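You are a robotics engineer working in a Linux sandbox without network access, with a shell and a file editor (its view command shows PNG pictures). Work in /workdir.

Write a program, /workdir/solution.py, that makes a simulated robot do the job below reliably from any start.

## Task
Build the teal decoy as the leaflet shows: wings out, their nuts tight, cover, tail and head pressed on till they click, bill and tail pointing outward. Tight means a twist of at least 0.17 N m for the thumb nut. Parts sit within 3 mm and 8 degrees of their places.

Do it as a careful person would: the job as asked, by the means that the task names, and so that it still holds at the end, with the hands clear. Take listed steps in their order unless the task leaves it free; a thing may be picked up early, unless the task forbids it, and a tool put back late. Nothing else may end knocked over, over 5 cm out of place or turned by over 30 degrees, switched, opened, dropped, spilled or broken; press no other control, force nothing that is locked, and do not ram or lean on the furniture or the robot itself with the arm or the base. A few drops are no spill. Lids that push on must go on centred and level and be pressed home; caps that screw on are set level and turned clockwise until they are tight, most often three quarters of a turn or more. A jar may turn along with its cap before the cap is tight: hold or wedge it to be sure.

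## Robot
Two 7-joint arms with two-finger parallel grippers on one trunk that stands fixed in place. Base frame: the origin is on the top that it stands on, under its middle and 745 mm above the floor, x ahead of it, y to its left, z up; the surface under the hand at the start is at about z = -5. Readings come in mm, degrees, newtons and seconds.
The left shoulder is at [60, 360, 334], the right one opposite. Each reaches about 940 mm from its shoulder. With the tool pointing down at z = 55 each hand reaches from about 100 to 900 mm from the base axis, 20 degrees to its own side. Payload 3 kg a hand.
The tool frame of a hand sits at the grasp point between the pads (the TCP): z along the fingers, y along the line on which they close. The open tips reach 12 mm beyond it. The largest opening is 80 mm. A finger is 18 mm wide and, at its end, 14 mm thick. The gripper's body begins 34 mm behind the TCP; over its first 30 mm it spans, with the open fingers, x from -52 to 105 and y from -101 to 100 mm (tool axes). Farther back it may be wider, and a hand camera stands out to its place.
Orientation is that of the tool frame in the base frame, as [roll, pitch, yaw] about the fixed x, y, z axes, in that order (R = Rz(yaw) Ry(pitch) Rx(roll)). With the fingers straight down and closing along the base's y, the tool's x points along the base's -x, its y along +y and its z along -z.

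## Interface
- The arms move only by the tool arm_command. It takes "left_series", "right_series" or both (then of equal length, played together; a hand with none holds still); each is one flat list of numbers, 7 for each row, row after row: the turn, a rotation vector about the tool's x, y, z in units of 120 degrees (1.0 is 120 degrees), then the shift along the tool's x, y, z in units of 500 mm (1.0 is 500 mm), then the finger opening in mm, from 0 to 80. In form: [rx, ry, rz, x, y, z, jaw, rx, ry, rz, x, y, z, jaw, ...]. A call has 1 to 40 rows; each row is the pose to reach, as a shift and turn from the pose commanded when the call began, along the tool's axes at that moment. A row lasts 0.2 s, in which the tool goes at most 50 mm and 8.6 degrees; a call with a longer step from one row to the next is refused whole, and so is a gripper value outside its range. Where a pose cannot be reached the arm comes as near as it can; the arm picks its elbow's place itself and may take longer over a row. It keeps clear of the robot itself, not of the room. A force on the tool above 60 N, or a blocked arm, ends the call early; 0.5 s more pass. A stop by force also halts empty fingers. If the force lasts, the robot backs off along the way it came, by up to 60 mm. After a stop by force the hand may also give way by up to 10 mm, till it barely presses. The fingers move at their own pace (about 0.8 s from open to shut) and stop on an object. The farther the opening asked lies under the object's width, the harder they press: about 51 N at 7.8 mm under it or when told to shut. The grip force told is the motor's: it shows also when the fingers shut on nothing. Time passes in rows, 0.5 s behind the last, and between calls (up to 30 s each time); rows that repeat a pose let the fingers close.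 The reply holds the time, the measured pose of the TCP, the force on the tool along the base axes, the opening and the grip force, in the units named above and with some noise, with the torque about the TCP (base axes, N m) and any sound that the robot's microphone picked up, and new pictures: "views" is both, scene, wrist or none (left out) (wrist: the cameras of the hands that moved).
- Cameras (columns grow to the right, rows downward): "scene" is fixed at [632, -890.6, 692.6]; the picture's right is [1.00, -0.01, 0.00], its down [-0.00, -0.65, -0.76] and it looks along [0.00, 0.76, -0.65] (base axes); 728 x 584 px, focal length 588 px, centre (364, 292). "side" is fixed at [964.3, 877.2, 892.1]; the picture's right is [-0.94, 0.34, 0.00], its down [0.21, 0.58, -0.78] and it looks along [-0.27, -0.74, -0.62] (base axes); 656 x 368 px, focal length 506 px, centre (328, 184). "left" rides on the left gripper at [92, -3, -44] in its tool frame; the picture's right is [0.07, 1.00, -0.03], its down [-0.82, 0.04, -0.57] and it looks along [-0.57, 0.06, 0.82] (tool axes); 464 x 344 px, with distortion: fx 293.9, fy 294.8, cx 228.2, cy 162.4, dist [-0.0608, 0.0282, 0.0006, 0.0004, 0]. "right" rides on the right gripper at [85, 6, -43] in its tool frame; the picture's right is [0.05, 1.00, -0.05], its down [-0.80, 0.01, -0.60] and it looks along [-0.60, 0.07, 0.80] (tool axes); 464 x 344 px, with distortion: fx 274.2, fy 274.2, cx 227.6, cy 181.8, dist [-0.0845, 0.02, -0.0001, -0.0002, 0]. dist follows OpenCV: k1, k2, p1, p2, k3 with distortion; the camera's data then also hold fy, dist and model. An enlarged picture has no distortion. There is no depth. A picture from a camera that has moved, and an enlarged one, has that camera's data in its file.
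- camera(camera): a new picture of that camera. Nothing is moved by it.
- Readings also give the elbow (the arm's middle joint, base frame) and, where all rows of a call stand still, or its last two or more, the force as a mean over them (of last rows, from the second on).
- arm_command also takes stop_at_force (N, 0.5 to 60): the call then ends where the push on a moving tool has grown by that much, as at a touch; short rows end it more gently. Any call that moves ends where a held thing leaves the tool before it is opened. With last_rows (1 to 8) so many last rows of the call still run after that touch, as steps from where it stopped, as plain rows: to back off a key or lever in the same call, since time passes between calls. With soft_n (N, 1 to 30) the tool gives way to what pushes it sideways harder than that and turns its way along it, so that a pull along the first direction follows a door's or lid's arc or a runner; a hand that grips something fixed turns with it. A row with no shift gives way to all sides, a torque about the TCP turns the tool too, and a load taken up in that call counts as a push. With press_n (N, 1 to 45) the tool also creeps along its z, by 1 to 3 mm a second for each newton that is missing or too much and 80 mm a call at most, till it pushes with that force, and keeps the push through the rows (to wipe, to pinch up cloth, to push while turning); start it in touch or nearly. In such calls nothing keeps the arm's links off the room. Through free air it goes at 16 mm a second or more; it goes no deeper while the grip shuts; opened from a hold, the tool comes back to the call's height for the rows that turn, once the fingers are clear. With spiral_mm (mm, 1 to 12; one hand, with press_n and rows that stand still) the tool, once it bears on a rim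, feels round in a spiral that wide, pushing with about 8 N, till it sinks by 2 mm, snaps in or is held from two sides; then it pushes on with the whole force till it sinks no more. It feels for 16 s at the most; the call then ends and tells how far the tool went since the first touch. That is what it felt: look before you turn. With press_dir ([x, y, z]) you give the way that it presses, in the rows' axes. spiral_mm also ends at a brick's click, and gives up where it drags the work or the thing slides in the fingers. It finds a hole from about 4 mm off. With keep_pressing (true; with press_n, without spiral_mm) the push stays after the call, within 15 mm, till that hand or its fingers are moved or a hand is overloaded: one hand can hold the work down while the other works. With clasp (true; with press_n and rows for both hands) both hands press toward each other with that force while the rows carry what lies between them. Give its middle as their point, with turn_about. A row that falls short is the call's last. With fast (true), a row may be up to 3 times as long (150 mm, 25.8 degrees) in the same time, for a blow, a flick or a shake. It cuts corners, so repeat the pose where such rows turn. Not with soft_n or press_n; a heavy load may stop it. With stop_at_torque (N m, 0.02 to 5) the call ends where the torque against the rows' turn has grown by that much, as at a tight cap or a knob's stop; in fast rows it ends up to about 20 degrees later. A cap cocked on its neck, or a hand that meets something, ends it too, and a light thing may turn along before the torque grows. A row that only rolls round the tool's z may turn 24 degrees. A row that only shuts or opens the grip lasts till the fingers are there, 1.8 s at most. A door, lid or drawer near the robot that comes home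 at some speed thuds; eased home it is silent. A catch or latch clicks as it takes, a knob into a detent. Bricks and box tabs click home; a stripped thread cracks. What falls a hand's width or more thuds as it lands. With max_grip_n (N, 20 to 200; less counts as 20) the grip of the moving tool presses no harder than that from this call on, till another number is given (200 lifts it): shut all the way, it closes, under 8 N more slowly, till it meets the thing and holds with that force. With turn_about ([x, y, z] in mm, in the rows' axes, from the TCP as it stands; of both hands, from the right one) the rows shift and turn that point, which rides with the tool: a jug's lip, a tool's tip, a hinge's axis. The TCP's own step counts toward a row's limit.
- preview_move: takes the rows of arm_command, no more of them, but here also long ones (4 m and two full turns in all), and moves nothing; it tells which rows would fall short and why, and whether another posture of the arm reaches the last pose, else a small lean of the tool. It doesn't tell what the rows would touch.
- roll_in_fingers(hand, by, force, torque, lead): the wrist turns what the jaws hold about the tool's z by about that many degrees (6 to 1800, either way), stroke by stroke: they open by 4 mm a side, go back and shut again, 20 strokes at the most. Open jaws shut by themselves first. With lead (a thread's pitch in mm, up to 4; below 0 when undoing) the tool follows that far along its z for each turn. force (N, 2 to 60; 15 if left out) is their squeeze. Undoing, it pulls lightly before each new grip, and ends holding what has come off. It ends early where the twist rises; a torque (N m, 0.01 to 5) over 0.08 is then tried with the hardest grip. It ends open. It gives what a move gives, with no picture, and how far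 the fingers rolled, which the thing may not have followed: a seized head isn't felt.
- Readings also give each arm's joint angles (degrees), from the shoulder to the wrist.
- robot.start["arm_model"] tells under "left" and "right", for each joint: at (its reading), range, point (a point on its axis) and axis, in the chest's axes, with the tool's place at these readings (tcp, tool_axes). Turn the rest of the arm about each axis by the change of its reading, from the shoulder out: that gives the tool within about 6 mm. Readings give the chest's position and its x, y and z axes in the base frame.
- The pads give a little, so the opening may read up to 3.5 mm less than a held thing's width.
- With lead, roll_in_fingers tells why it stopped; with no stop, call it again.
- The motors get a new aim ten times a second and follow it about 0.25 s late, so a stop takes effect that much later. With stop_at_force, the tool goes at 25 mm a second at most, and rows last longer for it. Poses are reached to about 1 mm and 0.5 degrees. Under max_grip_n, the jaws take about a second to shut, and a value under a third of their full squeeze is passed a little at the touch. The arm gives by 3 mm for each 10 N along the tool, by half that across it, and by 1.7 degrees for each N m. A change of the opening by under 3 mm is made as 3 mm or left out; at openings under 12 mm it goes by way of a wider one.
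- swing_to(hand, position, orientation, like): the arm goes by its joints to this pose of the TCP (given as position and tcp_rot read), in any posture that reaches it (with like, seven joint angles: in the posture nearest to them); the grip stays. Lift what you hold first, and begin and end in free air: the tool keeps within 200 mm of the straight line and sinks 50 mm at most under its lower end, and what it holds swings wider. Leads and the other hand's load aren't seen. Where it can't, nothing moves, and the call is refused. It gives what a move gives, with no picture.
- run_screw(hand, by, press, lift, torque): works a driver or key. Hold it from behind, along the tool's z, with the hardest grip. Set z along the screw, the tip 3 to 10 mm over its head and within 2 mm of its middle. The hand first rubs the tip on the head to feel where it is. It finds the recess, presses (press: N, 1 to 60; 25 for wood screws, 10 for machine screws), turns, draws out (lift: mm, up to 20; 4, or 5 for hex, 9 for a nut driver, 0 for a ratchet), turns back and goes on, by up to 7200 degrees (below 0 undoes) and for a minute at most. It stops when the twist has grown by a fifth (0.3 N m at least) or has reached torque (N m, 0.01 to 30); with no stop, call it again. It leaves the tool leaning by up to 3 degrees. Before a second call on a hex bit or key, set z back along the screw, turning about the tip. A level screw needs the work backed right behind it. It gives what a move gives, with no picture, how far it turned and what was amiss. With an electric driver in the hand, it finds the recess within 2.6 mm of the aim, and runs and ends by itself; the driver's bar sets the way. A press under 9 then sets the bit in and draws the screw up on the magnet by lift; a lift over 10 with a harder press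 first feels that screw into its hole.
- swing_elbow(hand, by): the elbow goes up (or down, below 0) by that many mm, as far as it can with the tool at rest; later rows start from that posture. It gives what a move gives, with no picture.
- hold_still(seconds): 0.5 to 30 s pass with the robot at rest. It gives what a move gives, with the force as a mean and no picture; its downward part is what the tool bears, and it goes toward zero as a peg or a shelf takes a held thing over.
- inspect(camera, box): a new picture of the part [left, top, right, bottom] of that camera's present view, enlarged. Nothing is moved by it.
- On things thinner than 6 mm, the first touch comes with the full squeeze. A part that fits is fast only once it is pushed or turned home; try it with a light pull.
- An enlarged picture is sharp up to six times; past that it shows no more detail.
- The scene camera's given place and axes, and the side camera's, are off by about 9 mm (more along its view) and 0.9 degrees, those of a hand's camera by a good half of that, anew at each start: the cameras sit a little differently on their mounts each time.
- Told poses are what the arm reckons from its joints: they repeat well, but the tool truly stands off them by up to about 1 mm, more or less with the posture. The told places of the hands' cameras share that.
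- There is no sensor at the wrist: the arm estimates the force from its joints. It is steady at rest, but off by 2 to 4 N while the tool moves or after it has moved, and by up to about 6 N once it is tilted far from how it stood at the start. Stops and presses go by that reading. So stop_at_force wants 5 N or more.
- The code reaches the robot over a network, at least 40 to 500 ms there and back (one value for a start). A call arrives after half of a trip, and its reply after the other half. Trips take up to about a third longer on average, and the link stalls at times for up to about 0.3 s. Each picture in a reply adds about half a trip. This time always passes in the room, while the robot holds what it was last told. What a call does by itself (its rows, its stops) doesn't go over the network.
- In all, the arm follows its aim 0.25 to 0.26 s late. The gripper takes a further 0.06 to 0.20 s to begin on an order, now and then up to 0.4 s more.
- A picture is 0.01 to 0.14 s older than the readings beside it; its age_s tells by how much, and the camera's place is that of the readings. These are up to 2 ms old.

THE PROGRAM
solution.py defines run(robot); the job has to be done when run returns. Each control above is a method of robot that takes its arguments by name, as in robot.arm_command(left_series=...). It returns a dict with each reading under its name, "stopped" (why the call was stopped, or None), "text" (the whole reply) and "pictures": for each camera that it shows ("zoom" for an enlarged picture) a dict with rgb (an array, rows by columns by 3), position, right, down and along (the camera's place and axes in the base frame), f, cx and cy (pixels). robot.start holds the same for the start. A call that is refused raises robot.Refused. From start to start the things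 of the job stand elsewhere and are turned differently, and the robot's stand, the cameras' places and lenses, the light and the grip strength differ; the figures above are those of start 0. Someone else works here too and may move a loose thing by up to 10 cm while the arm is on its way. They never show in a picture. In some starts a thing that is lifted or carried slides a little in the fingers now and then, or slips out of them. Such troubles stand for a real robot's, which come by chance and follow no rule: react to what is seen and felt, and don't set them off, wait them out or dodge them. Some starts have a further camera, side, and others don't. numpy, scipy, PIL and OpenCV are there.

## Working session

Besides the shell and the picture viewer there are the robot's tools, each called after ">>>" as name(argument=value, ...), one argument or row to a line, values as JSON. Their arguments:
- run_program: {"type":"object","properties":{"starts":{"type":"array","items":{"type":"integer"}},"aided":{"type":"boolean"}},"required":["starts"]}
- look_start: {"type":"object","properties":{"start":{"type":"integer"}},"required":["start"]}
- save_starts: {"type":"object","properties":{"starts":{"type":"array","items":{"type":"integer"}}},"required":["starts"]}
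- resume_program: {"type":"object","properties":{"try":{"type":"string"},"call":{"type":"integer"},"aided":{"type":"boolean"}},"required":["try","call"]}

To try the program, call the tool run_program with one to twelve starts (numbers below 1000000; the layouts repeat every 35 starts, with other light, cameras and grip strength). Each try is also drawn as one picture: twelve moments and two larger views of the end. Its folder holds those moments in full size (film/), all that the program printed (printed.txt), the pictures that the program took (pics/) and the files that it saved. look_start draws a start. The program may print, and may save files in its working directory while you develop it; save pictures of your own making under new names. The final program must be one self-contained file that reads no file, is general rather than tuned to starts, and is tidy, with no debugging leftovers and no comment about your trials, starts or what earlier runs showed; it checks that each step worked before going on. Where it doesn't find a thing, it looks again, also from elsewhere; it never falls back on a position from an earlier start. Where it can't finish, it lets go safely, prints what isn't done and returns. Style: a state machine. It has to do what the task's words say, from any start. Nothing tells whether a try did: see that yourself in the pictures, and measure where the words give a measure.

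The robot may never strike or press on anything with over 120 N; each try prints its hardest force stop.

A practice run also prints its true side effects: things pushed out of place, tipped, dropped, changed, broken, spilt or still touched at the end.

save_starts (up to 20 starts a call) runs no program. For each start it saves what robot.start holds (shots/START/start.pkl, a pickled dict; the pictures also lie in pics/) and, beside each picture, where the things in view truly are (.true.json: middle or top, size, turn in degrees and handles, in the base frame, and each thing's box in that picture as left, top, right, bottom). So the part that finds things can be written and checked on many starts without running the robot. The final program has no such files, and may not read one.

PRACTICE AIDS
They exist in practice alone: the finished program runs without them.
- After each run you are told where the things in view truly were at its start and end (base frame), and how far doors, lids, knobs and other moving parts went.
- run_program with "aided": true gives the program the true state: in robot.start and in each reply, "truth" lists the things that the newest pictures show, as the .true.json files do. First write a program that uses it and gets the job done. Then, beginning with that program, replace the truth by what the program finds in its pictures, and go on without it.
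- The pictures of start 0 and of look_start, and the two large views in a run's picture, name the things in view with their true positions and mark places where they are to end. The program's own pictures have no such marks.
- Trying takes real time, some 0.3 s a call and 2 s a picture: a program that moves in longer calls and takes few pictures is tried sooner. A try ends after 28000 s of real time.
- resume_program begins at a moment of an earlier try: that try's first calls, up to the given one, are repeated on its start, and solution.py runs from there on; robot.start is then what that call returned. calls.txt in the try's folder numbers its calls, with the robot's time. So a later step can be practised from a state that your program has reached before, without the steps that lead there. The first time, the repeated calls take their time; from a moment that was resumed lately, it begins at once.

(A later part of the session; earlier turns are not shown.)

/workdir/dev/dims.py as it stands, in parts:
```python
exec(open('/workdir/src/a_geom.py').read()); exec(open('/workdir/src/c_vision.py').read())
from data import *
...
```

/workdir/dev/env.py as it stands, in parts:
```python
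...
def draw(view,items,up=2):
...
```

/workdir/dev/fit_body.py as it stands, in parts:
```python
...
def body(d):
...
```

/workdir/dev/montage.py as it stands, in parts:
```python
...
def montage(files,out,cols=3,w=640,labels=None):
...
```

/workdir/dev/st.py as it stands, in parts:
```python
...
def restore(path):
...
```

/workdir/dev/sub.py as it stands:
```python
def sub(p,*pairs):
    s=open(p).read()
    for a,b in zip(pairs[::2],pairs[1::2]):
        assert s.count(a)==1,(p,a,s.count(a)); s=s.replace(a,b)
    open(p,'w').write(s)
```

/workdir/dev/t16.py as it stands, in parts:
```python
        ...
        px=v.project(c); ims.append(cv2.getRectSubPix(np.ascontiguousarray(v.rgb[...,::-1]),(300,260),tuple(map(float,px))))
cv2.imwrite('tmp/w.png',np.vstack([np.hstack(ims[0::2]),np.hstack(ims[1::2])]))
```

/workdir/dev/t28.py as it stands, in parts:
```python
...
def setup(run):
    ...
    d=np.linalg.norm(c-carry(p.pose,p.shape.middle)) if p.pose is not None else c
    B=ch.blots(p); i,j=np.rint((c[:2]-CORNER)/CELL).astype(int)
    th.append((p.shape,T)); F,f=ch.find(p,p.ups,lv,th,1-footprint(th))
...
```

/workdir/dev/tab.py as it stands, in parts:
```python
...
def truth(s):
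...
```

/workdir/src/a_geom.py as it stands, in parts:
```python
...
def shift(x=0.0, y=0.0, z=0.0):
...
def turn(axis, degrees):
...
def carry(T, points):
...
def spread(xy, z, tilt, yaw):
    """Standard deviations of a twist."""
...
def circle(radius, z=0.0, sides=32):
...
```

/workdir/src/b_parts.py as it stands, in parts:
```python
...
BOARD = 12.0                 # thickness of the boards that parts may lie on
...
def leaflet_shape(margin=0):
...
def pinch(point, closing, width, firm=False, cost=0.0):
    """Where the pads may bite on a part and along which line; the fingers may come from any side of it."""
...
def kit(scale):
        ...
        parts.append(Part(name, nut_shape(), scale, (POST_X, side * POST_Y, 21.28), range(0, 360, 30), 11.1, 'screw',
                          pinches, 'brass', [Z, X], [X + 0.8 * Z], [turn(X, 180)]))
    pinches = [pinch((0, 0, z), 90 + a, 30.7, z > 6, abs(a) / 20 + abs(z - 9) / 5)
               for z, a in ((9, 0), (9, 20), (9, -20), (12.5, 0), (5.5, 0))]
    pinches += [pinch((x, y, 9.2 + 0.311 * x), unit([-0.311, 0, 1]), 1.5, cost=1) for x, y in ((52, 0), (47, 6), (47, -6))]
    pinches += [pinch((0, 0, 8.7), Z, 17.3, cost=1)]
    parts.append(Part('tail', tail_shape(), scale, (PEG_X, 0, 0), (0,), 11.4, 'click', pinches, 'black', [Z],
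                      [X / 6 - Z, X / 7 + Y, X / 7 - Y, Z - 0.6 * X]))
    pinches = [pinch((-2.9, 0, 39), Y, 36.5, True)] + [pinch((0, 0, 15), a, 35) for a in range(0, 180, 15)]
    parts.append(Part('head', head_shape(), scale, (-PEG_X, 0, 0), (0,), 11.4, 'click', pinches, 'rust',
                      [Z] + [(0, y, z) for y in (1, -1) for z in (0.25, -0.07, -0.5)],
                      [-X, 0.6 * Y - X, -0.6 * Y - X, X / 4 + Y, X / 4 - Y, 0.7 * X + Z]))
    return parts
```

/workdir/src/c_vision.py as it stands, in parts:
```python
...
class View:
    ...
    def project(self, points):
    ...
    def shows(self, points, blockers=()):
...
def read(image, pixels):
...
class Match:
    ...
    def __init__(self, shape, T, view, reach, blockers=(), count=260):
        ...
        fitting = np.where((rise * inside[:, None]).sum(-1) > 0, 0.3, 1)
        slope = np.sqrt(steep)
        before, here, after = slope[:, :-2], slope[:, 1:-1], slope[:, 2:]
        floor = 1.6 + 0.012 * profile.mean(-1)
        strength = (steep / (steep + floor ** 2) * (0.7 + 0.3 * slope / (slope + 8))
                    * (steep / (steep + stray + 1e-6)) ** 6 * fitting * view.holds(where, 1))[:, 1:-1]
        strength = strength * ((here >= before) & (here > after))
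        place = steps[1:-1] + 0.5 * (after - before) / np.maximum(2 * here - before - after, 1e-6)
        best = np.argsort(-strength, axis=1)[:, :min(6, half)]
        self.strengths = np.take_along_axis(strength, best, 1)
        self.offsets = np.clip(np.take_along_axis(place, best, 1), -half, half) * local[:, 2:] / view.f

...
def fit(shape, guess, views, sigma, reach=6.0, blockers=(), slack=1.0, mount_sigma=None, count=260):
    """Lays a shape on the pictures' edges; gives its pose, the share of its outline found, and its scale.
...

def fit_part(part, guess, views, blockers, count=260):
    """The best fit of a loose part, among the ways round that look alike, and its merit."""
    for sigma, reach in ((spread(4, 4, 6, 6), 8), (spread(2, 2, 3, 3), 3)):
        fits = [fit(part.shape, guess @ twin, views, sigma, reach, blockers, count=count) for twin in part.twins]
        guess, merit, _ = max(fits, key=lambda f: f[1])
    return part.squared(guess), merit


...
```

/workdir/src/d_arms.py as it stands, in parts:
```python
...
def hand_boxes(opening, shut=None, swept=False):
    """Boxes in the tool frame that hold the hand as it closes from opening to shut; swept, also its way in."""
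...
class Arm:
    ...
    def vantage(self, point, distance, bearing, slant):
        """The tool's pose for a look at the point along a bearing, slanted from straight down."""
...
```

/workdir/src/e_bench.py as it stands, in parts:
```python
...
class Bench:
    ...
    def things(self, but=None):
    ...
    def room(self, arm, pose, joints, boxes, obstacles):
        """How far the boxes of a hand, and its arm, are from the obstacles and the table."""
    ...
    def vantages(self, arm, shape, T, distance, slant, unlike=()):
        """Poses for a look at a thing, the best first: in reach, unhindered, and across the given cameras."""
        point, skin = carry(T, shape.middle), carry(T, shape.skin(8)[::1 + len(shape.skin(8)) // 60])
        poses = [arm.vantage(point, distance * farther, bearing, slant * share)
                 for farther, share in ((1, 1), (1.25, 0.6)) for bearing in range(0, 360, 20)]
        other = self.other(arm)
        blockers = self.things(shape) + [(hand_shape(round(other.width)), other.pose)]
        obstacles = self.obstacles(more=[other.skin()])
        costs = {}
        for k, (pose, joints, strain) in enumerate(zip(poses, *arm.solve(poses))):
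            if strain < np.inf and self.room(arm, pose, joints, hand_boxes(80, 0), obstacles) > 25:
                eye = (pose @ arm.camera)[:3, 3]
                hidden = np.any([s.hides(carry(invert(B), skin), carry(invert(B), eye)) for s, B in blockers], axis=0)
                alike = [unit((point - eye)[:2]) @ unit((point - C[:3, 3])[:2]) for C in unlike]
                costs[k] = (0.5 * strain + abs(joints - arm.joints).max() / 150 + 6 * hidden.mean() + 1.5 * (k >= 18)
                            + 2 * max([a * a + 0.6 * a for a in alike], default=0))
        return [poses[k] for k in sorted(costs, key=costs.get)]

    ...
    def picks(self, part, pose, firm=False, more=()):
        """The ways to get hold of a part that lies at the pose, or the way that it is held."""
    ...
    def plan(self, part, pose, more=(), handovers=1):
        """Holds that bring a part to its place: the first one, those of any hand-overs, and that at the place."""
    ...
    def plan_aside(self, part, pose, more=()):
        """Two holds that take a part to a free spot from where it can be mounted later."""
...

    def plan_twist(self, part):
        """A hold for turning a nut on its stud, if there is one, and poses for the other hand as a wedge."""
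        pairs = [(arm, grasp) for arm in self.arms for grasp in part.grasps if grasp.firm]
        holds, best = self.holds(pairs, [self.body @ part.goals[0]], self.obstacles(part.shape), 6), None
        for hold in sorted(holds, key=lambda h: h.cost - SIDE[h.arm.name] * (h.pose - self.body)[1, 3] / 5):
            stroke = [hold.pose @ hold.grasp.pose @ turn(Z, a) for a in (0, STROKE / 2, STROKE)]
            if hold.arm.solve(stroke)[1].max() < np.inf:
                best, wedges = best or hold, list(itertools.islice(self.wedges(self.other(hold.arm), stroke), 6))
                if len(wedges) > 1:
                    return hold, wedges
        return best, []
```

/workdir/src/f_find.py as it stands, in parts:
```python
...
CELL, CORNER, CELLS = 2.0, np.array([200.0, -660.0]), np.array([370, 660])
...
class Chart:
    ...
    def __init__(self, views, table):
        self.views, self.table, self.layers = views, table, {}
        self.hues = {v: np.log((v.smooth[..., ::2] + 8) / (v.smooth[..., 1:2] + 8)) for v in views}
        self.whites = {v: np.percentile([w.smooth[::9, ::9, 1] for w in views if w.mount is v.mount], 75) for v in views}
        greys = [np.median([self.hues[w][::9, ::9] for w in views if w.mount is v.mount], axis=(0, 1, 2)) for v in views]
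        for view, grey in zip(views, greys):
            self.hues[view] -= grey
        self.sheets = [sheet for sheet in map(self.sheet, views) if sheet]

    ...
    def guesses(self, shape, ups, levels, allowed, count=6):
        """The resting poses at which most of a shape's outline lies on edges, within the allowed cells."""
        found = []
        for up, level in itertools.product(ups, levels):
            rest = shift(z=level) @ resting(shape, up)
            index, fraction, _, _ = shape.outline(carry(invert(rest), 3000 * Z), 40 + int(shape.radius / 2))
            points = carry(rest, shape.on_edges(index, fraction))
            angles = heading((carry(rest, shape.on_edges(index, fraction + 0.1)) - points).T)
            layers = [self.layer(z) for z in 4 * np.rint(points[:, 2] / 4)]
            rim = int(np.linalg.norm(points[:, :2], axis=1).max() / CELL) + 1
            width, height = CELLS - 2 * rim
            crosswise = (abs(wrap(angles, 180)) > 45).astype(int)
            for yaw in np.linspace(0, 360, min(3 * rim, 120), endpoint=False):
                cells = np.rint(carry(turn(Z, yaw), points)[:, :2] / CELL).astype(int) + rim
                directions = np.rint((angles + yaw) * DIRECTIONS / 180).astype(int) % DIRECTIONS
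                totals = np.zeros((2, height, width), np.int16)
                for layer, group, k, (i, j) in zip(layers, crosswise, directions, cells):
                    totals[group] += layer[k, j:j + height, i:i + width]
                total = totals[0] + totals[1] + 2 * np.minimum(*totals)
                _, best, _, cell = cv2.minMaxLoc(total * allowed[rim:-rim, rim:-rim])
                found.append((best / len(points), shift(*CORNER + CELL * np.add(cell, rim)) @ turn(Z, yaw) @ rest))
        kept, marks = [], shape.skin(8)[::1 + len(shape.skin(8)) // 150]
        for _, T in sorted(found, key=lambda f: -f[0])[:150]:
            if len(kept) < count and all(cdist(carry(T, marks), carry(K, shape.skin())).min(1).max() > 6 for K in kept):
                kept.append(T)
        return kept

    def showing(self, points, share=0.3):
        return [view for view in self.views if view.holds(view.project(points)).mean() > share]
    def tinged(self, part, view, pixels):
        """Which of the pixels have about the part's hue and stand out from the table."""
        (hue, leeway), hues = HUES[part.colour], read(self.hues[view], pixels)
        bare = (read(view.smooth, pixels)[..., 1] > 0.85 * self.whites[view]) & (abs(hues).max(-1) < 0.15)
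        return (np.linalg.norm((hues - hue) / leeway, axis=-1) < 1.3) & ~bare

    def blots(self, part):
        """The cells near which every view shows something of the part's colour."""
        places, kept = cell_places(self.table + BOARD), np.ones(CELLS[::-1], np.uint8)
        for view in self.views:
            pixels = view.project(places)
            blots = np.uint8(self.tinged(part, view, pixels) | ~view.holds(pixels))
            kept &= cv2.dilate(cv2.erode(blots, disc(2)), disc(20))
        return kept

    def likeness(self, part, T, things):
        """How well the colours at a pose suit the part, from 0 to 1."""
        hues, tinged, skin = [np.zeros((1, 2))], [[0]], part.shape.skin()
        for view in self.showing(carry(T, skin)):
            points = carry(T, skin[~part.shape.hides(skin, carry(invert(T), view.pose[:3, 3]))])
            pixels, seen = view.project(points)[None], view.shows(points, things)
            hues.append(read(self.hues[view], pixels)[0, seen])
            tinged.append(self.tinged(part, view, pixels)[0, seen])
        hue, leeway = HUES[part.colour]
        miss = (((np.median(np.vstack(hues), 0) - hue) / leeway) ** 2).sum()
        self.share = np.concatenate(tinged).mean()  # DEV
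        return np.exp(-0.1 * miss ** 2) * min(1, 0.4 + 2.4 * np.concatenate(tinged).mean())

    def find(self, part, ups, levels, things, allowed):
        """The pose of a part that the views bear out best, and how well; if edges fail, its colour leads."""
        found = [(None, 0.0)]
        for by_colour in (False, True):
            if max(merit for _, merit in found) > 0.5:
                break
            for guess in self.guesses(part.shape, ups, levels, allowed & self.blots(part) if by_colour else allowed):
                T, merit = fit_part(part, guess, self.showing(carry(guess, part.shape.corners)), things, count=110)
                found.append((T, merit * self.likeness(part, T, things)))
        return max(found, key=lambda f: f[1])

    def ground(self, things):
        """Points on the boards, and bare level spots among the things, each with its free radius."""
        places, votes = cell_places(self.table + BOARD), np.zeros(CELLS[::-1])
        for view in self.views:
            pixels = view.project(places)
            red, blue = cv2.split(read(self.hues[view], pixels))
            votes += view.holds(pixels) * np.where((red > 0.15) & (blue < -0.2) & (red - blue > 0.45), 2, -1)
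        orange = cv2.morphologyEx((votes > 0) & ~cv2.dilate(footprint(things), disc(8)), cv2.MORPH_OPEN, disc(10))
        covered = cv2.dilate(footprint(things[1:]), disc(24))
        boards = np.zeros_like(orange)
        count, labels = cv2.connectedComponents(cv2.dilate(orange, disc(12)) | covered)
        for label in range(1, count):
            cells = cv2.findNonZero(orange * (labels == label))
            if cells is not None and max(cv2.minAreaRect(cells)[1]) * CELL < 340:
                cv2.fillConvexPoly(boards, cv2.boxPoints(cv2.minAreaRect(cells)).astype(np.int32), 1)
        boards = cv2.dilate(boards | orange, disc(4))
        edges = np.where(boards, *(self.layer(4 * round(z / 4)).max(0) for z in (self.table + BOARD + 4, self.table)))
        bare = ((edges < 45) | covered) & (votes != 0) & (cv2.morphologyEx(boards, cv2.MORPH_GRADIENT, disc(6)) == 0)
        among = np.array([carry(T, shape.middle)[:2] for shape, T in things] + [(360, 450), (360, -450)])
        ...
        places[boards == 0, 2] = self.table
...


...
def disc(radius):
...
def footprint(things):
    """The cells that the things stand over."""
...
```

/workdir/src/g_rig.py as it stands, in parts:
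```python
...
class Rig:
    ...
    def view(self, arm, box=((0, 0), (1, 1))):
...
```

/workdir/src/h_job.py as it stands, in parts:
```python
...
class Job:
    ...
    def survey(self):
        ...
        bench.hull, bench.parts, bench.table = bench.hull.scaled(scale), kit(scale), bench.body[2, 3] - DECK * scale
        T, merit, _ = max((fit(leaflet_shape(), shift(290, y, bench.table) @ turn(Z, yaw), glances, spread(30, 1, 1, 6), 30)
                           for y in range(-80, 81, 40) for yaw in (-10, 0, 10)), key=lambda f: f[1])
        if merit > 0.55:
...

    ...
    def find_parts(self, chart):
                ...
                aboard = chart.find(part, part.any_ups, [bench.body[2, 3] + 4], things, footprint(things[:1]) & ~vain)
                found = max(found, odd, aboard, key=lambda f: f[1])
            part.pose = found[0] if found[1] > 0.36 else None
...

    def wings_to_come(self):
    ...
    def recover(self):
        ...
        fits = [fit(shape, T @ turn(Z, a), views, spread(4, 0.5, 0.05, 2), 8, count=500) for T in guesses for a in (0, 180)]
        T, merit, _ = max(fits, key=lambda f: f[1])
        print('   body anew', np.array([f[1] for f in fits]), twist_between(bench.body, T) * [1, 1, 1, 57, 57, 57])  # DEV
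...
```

View /workdir/tmp/v.png

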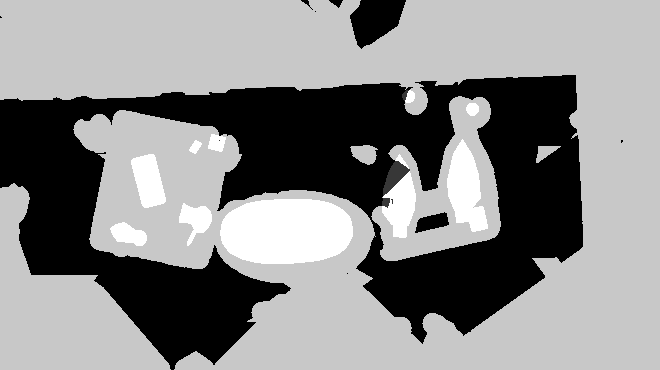

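```bash
cd /workdir && cat > dev/t29.py <<'E'
from t28 import *
job,b,ch=setup('runs/023_start53'); p=b.parts[1]; th=b.things()
G=shift(682,472,b.table)@turn(Z,98); S=ch.showing(carry(G,p.shape.corners)); T,m=fit_part(p,G,S,th,count=110); print(m,ch.likeness(p,T,th),ch.share)
print([carry(g,p.shape.middle).round() for g in ch.guesses(p.shape,p.ups,[b.table,b.table+BOARD],(1-footprint(th))&ch.blots(p),12)])
job,b,ch=setup('runs/023_start44'); p=b.parts[1]; h=b.parts[9]; print(carry(h.pose,h.shape.middle))
F,f=ch.find(p,p.ups,[b.table,b.table+BOARD],b.things(),1-footprint(b.things()))
montage([draw(v,[(p.shape,F),(h.shape,h.pose)],1) for v in ch.showing(carry(F,p.shape.corners),0.9)][:3],'tmp/w.png',3,420)
E
python3 dev/t29.py; grep "found" runs/023_start44/out.txt | head -10 | cut -c1-80
```

```text
0.46040079208586554 0.9439064182313858 0.5089514066496164
[array([ 498., -298.,    4.]), array([640., 260.,  13.]), array([ 494., -270.,    7.]), array([636., 260.,  25.]), array([ 464., -138.,    7.]), array([ 478., -156.,   25.]), array([438., 270.,   4.]), array([ 494., -294.,    4.]), array([ 478., -156.,   19.]), array([630., 232.,  25.]), array([ 478., -156.,   13.]), array([ 478., -156.,    7.])]
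[486.25 218.75  18.08]
   found right wing 0.76 [ 536.26 -337.52   16.78] 4
   found left wing 0.72 [ 499.88 -196.4    15.57] 16
   found cover 0.68 [532.73 308.52  23.56] 1
   found head 0.71 [486.25 218.75  18.08] 93
   found tail 0.64 [434.52 408.93  26.87] 0
   found battery 0.56 [597.96 244.93  38.66] 0
   found motor 0.54 [597.46 432.73  31.83] 0
   found receiver 0.51 [578.99 382.41  28.39] 179
   found right nut 0.64 [ 680.39 -229.6    17.92] 2
   found left nut 0.60 [ 680.26 -372.91   18.05] 2
```

View /workdir/tmp/w.png

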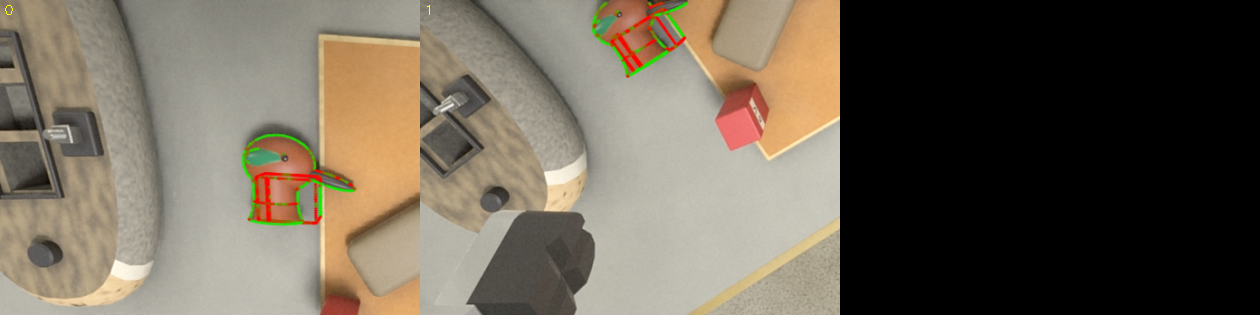

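```bash
cd /workdir && python3 - <<'E'
import sys; sys.path.insert(0,'dev')
from sub import sub
sub('src/f_find.py',"w.smooth[::9, ::9, 1]","w.smooth[::9, ::9, 0]",
'''have about the part's hue and stand out from the table."""''','''have about the part's hue; of a pale part, only its shaded faces count."""''',
"        bare = (read(view.smooth, pixels)[..., 1] > 0.85 * self.whites[view]) & (abs(hues).max(-1) < 0.15)\n",
"        bare = part.shape.pale & (read(view.smooth, pixels)[..., 0] > 0.87 * self.whites[view])\n",
'''            pixels, seen = view.project(points)[None], view.shows(points, things)
''','''            pixels, seen = view.project(points)[None], view.shows(points, things)
''',"tinged.append(self.tinged(part, view, pixels)[0, seen])","tinged.append((self.tinged(part, view, pixels)[0] & seen)[view.shows(points)])",
"min(1, 0.4 + 2.4 * np","min(1, 0.4 + 3 * np")
E
(python3 dev/t28.py 022 020_start14 020_start7 > tmp/a.txt 2>&1 &); python3 dev/t28.py 023 019_start8 019_start20; sleep 20; cat tmp/a.txt
```

```text
023_start42 90 56 72 97 74 74 63 58 66 85 | motor 0.49 share 0.56 0.3 blot 1 false 0.28 [ 465. -344.    3.] white [146, 177]
023_start44 93 44 58 61 69 72 44 46 71 68 | motor 0.54 share 0.44 0.0 blot 1 false 0.50 [500. 209.  12.] white [174, 196]
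023_start48 82 42 67 64 66 76 41 47 78 66 | motor 0.55 share 0.42 0.0 blot 1 false 0.24 [449. 205.   8.] white [162, 187]
023_start53 40 -- 59 69 74 69 64 46 62 83 | motor 0.33 share 0.28 [ 501.  -295.8    1.8] blot 1 false 0.21 [ 478. -150.   25.] white [202, 254]
019_start8 60 70 84 69 77 74 59 63 60 60 | motor 0.51 share 0.74 1.0 blot 1 false 0.33 [ 437. -219.   30.] white [178, 206]
019_start20 89 55 67 83 78 71 58 69 80 67 | motor 0.53 share 0.55 0.1 blot 1 false 0.26 [ 438. -263.   -3.] white [151, 209]
022_start12 91 46 88 74 76 73 59 48 68 75 | motor 0.61 share 0.46 0.0 blot 1 false 0.23 [ 572. -292.   10.] white [143, 184]
022_start22 85 65 69 66 76 72 54 61 70 65 | motor 0.52 share 0.65 0.0 blot 1 false 0.27 [ 616. -226.   12.] white [135, 200]
022_start5 72 68 73 100 64 73 49 65 59 59 | motor 0.52 share 0.66 1.8 blot 1 false 0.25 [ 640. -166.    4.] white [163, 250]
022_start9 79 43 71 73 61 71 31 30 72 71 | motor 0.58 share 0.43 0.0 blot 1 false 0.47 [489. 210.  12.] white [202, 206]
020_start14 57 72 90 71 74 77 55 60 74 87 | motor 0.52 share 0.72 0.0 blot 1 false 0.36 [679. -74.  33.] white [198, 203]
020_start7 75 55 70 93 70 70 59 53 63 82 | motor 0.54 share 0.55 0.1 blot 1 false 0.23 [ 485. -177.   16.] white [172, 210]
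```

```bash
cd /workdir && python3 - <<'E'
import sys; sys.path.insert(0,'dev')
from sub import sub
sub('src/f_find.py','''            width, height = CELLS - 2 * rim
''','''            left, top, width, height = cv2.boundingRect(allowed[rim:-rim, rim:-rim])
            if not width:
                continue
            first, window = np.array([left, top]) + rim, allowed[rim + top:, rim + left:][:height, :width]
''',".astype(int) + rim\n",".astype(int) + first\n","total * allowed[rim:-rim, rim:-rim]","total * window","np.add(cell, rim)","(first + cell)",
'''    def blots(self, part):
        """The cells near which every view shows something of the part's colour."""
''','''    def blots(self, part, allowed):
        """Small patches of the allowed cells near which every view shows something of the part's colour."""
''','''        return kept

    def likeness''','''        _, labels, stats, _ = cv2.connectedComponentsWithStats(cv2.erode(kept, disc(12)) & cv2.erode(allowed, disc(16)))
        small = [label for label in np.argsort(-stats[:, cv2.CC_STAT_AREA]) if stats[label, 2:4].max() * CELL < 140]
        return [cv2.dilate(np.uint8(labels == label), disc(12)) & allowed for label in small[:5]]

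    def likeness''')
s=open('src/f_find.py').read()
i=s.index('    def find('); j=s.index('    def ground(')
s=s[:i]+'''    def find(self, part, ups, levels, things, allowed):
        """The pose of a part that the views bear out best, and how well; where edges fail, its colour leads."""
        def best_in(cells):
            fits = [fit_part(part, guess, self.showing(carry(guess, part.shape.corners)), things, count=110)
                    for guess in self.guesses(part.shape, ups, levels, cells)]
            return best([(None, 0.0)] + [(T, merit * self.likeness(part, T, things)) for T, merit in fits])

        found = best_in(allowed)
        return found if found[1] > 0.52 else best([found, *map(best_in, self.blots(part, allowed))])

'''+s[j:]
s=s.replace("_, best, _, cell","_, most, _, cell").replace("(best / len(points)","(most / len(points)")
open('src/f_find.py','w').write(s)
sub('src/c_vision.py',"def fit_part(",'''def best(fits):
    return max(fits, key=lambda found: found[1])


def fit_part(''',"guess, merit, _ = max(fits, key=lambda f: f[1])","guess, merit, _ = best(fits)",
"best = np.argsort(-strength","strongest = np.argsort(-strength","(strength, best, 1)","(strength, strongest, 1)","(place, best, 1)","(place, strongest, 1)")
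sub('src/f_find.py','''        return np.exp(-0.1 * miss ** 2) * min(''','''        taken = footprint(things[1:])[footprint([(part.shape, T)]) > 0]
        return np.exp(-0.1 * miss ** 2 - 2 * (taken.sum() / (len(taken) + 1)) ** 2) * min(''')
sub('src/h_job.py',"found = max(found, odd, aboard, key=lambda f: f[1])","found = best([found, odd, aboard])","T, merit, _ = max(fits, key=lambda f: f[1])","T, merit, _ = best(fits)",
"""max((fit(leaflet_shape(), shift(290, y, bench.table) @ turn(Z, yaw), glances, spread(30, 1, 1, 6), 30)
                           for y in range(-80, 81, 40) for yaw in (-10, 0, 10)), key=lambda f: f[1])""",
"""best(fit(leaflet_shape(), shift(290, y, bench.table) @ turn(Z, yaw), glances, spread(30, 1, 1, 6), 30)
                           for y in range(-80, 81, 40) for yaw in (-10, 0, 10))""")
s=open('src/e_bench.py').read(); i=s.index('    def plan_twist('); s=s[:i]+s[i:].replace('best','first'); open('src/e_bench.py','w').write(s)
sub('dev/t28.py',"B=ch.blots(p); ","B=sum(ch.blots(p,1-footprint(th)),0*footprint([])); ")
E
(python3 dev/t28.py 022 020_start14 020_start7 > tmp/a.txt 2>&1 &); python3 dev/t28.py 023 019_start8 019_start20 | cut -d'|' -f2; sleep 25; cut -d'|' -f2 tmp/a.txt
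```

```text
 motor 0.49 share 0.56 0.3 blot 0 false 0.28 [640. 167.   7.] white [146, 177]
 motor 0.54 share 0.44 0.0 blot 1 false 0.25 [ 545. -576.   19.] white [174, 196]
 motor 0.55 share 0.42 0.0 blot 0 false 0.33 [483. 289.  14.] white [162, 187]
 motor 0.44 share 0.55 [683.2 472.4  19.2] blot 1 false 0.32 [ 501. -296.    2.] white [202, 254]
 motor 0.51 share 0.74 1.0 blot 0 false 0.29 [730. 378.  23.] white [178, 206]
 motor 0.53 share 0.55 0.1 blot 1 false 0.24 [ 438. -263.   -3.] white [151, 209]
 motor 0.61 share 0.46 0.0 blot 1 false 0.24 [685. 394.  21.] white [143, 184]
 motor 0.52 share 0.65 0.0 blot 0 false 0.24 [705. 516.  19.] white [135, 200]
 motor 0.52 share 0.66 1.8 blot 0 false 0.25 [ 802. -326.   19.] white [163, 250]
 motor 0.58 share 0.43 0.0 blot 1 false 0.29 [ 519. -577.   18.] white [202, 206]
 motor 0.52 share 0.72 0.0 blot 0 false 0.22 [ 707. -144.   15.] white [198, 203]
 motor 0.54 share 0.55 0.1 blot 1 false 0.22 [640. 168.   5.] white [172, 210]
```

```bash
cd /workdir && python3 - <<'E'
import sys; sys.path.insert(0,'dev')
from sub import sub
sub('src/e_bench.py','''        poses = [arm.vantage(point, distance * farther, bearing, slant * share)
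                 for farther, share in ((1, 1), (1.25, 0.6)) for bearing in range(0, 360, 20)]
''','''        poses = [arm.vantage(point, distance * farther, bearing, angle) for farther, angle in
                 ((1, slant), (1.25, 0.6 * slant), (1.3, 58), (1.5, 5)) for bearing in range(0, 360, 20)]
''',"+ 1.5 * (k >= 18)","+ 1.5 * (k // 18)",
'''            if strain < np.inf and self.room(arm, pose, joints, hand_boxes(80, 0), obstacles) > 25:
''','''            if k == 36 and len(costs) > 8:
                break
            if strain < np.inf and self.room(arm, pose, joints, hand_boxes(80, 0), obstacles) > 25:
''')
E
ls runs/023_start44/state_* runs/023_start42/state_2* | tr '\n' ' '; cat >> dev/st.py <<'E'
def topview(b,path='tmp/v.png',extra=()):
    im=np.full((600,1300,3),255,np.uint8); px=lambda P:np.c_[650-P[:,1],850-P[:,0]].astype(np.int32)
    for (u,v),r in zip(px(b.spots),b.spots[:,3]):
        if r>0: cv2.circle(im,(int(u),int(v)),int(1+r/12),(0,170,0) if r>50 else (150,220,150),-1)
    for u,v in px(b.fixtures[::3]): cv2.circle(im,(int(u),int(v)),0,(0,140,255))
    for k,(sh,T) in enumerate(b.things()+list(extra)):
        for s in sh.solids: cv2.polylines(im,[cv2.convexHull(px(carry(T,s.rings.reshape(-1,3))))],True,(0,0,0) if k<len(b.things()) else (0,0,255))
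    cv2.imwrite(path,cv2.resize(im,None,fx=.75,fy=.75,interpolation=cv2.INTER_AREA))
E
cat > dev/t30.py <<'E'
from st import *
job,b,L=restore('runs/023_start42/state_266.pkl'); p=b.parts[5]; print(len(b.vantages(b.arms[1],p.shape,p.pose,200,35)),bool(b.plan(p,p.pose))); topview(b,'tmp/w.png')
job,b,L=restore(sorted(glob.glob('runs/023_start44/state_1*'))[2]); p=job.part=b.parts[9]; W=job.wings_to_come(); print([q.mounted for q in b.parts],len(b.picks(p,p.pose)),bool(b.plan(p,p.pose,W)),bool(b.plan_aside(p,p.pose,W)),p.shape.radius)
topview(b,extra=[(q.shape,b.body@q.goals[0]) for q in b.parts[4:6]]); montage(['tmp/v.png','tmp/w.png'],'tmp/v.png',1,975)
E
python3 dev/t30.py
```

```text
runs/023_start42/state_240.pkl runs/023_start42/state_266.pkl runs/023_start44/state_109.pkl runs/023_start44/state_132.pkl runs/023_start44/state_159.pkl runs/023_start44/state_186.pkl runs/023_start44/state_212.pkl runs/023_start44/state_257.pkl runs/023_start44/state_302.pkl runs/023_start44/state_334.pkl runs/023_start44/state_383.pkl runs/023_start44/state_433.pkl runs/023_start44/state_483.pkl runs/023_start44/state_529.pkl runs/023_start44/state_575.pkl runs/023_start44/state_63.pkl runs/023_start44/state_86.pkl 17 True
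[True, True, True, True, False, False, False, False, False, False] 0 False False 50.181426734985536
```

View /workdir/tmp/v.png

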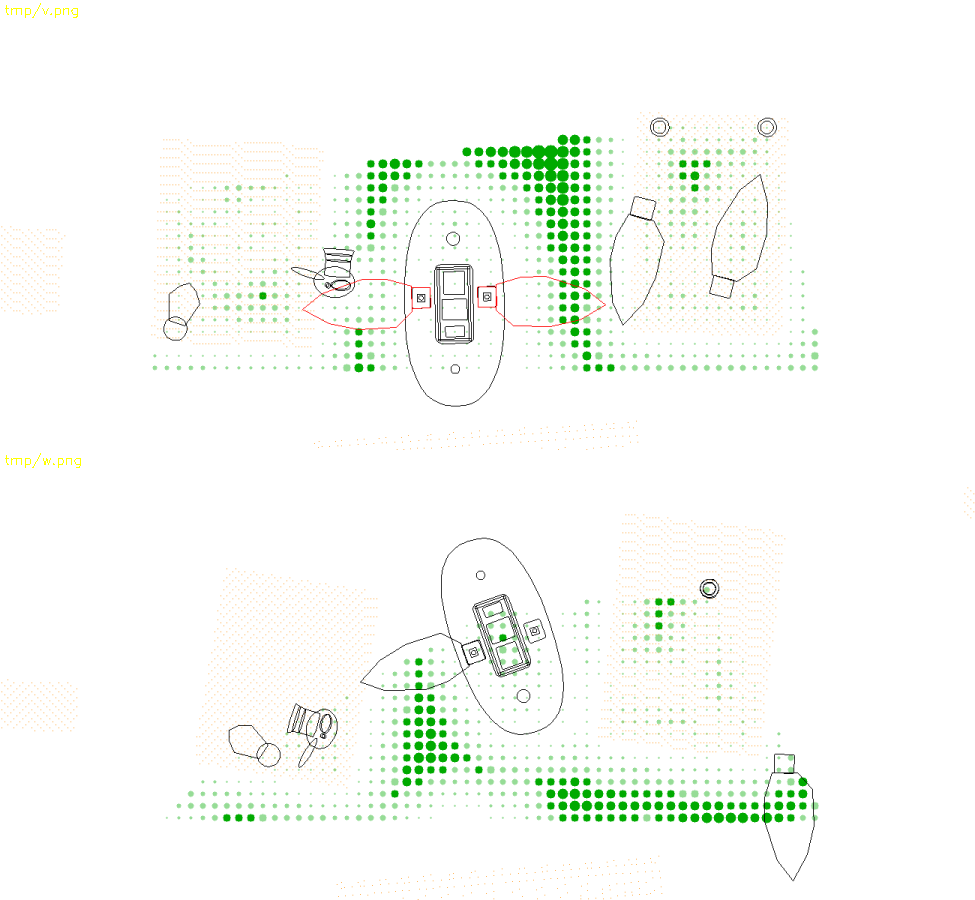

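```bash
cd /workdir && python3 - <<'E'
import sys; sys.path.insert(0,'dev')
from sub import sub
sub('src/b_parts.py',"""    pinches = [pinch((-2.9, 0, 39), Y, 36.5, True)] + [pinch((0, 0, 15), a, 35) for a in range(0, 180, 15)]
""","""    pinches = [pinch((-2.9, 0, 39), Y, 36.5, True), pinch((-2.9, 0, 31), Z, 62.4, cost=3)]
    pinches += [pinch((0, 0, 15), a, 35) for a in range(0, 180, 15)]
""")
from tab import truth
for t in truth(9):
    if any(w in t['name'] for w in ('head','board','leaflet')): print(t)
E
cat dev/tab.py | head -12; grep "found.*nut" runs/023_start42/out.txt | head -8; ls shots | wc -l
```

```text
{'name': 'decoy head', 'centre': [475.0, 220.0, 18.0], 'size': [86.0, 41.0, 63.0], 'yaw': -96.0, 'tilt': 93, 'foot_top_z': [-7.0, 42.0], 'box': [137, 12, 219, 80]}
{'name': 'orange parts board', 'centre': [528.0, 336.0, 4.0], 'size': [211.0, 271.0, 12.0], 'yaw': 87.0, 'tilt': 0, 'foot_top_z': [-2.0, 11.0], 'box': [187, -28, 409, 178]}
{'name': 'wing board', 'centre': [553.0, -292.0, 8.0], 'size': [200.0, 289.0, 18.0], 'yaw': 88.0, 'tilt': 0, 'foot_top_z': [-2.0, 17.0]}
import json,glob,collections,numpy as np
def truth(s):
    th={}
    for f in glob.glob(f'shots/{s}/pics/*.true.json'):
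        for t in json.load(open(f))['things']:
            th[(t['name'],tuple(t['centre']))]=t
    return list(th.values())
if __name__=='__main__':
    by=collections.defaultdict(list)
    for s in range(40):
        for t in truth(s): by[t['name']].append((s,t))
    for n,l in by.items():
   found right nut 0.64 [ 665.62 -296.08   15.6 ] 2
   found left nut 0.42 [ 732.76 -244.12    6.39] 89
   found right nut 0.64 [ 665.7  -296.01   15.51] 2
   found left nut 0.65 [ 664.72 -295.99   17.01] 4
   found right nut 0.68 [ 665.89 -296.06   15.2 ] 2
   found left nut 0.30 [ 741.96 -297.5     4.41] 7
   found right nut 0.61 [ 665.79 -296.09   15.45] 2
   found left nut 0.37 [ 742.62 -298.34    2.81] 5
40
```

```bash
cd /workdir && wc -l src/* && ls dev runs | head -120
```

```text
   256 src/a_geom.py
   177 src/b_parts.py
   212 src/c_vision.py
   225 src/d_arms.py
   297 src/e_bench.py
   183 src/f_find.py
   195 src/g_rig.py
   394 src/h_job.py
  1939 total
dev:
build.py
collect.py
data.py
dims.py
env.py
exp.py
exp_nut.py
fit_body.py
fit_parts.py
handpic.py
iktest.py
lib0.py
logs.py
logwrap.py
montage.py
nuts.py
replay.py
st.py
stable.py
sub.py
sv.py
t1.py
t10.py
t11.py
t12.py
t13.py
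t14.py
t15.py
t16.py
t17.py
t18.py
t2.py
t20.py
t21.py
t22.py
t23.py
t24.py
t25.py
t26.py
t27.py
t28.py
t29.py
t3.py
t30.py
t4.py
t5.py
t6.py
t7.py
t8.py
t9.py
tab.py
tab2.py
tr.sh

runs:
002_start1
004_start6
005_start6
006_start6
007_start6
008_start6
009_start6
010_start12
010_start6
010_start7
011_start2
011_start3
012_start12
012_start14
012_start20
012_start22
012_start30
012_start4
012_start7
012_start8
013_start12
013_start20
014_start14
014_start20
014_start4
014_start7
015_start20
016_start20
017_start20
018_start20
019_start14
019_start2
019_start20
019_start22
019_start7
019_start8
020_start12
020_start14
020_start22
020_start7
021_start22
022_start12
022_start22
022_start5
022_start9
023_start42
023_start44
023_start48
023_start53
```

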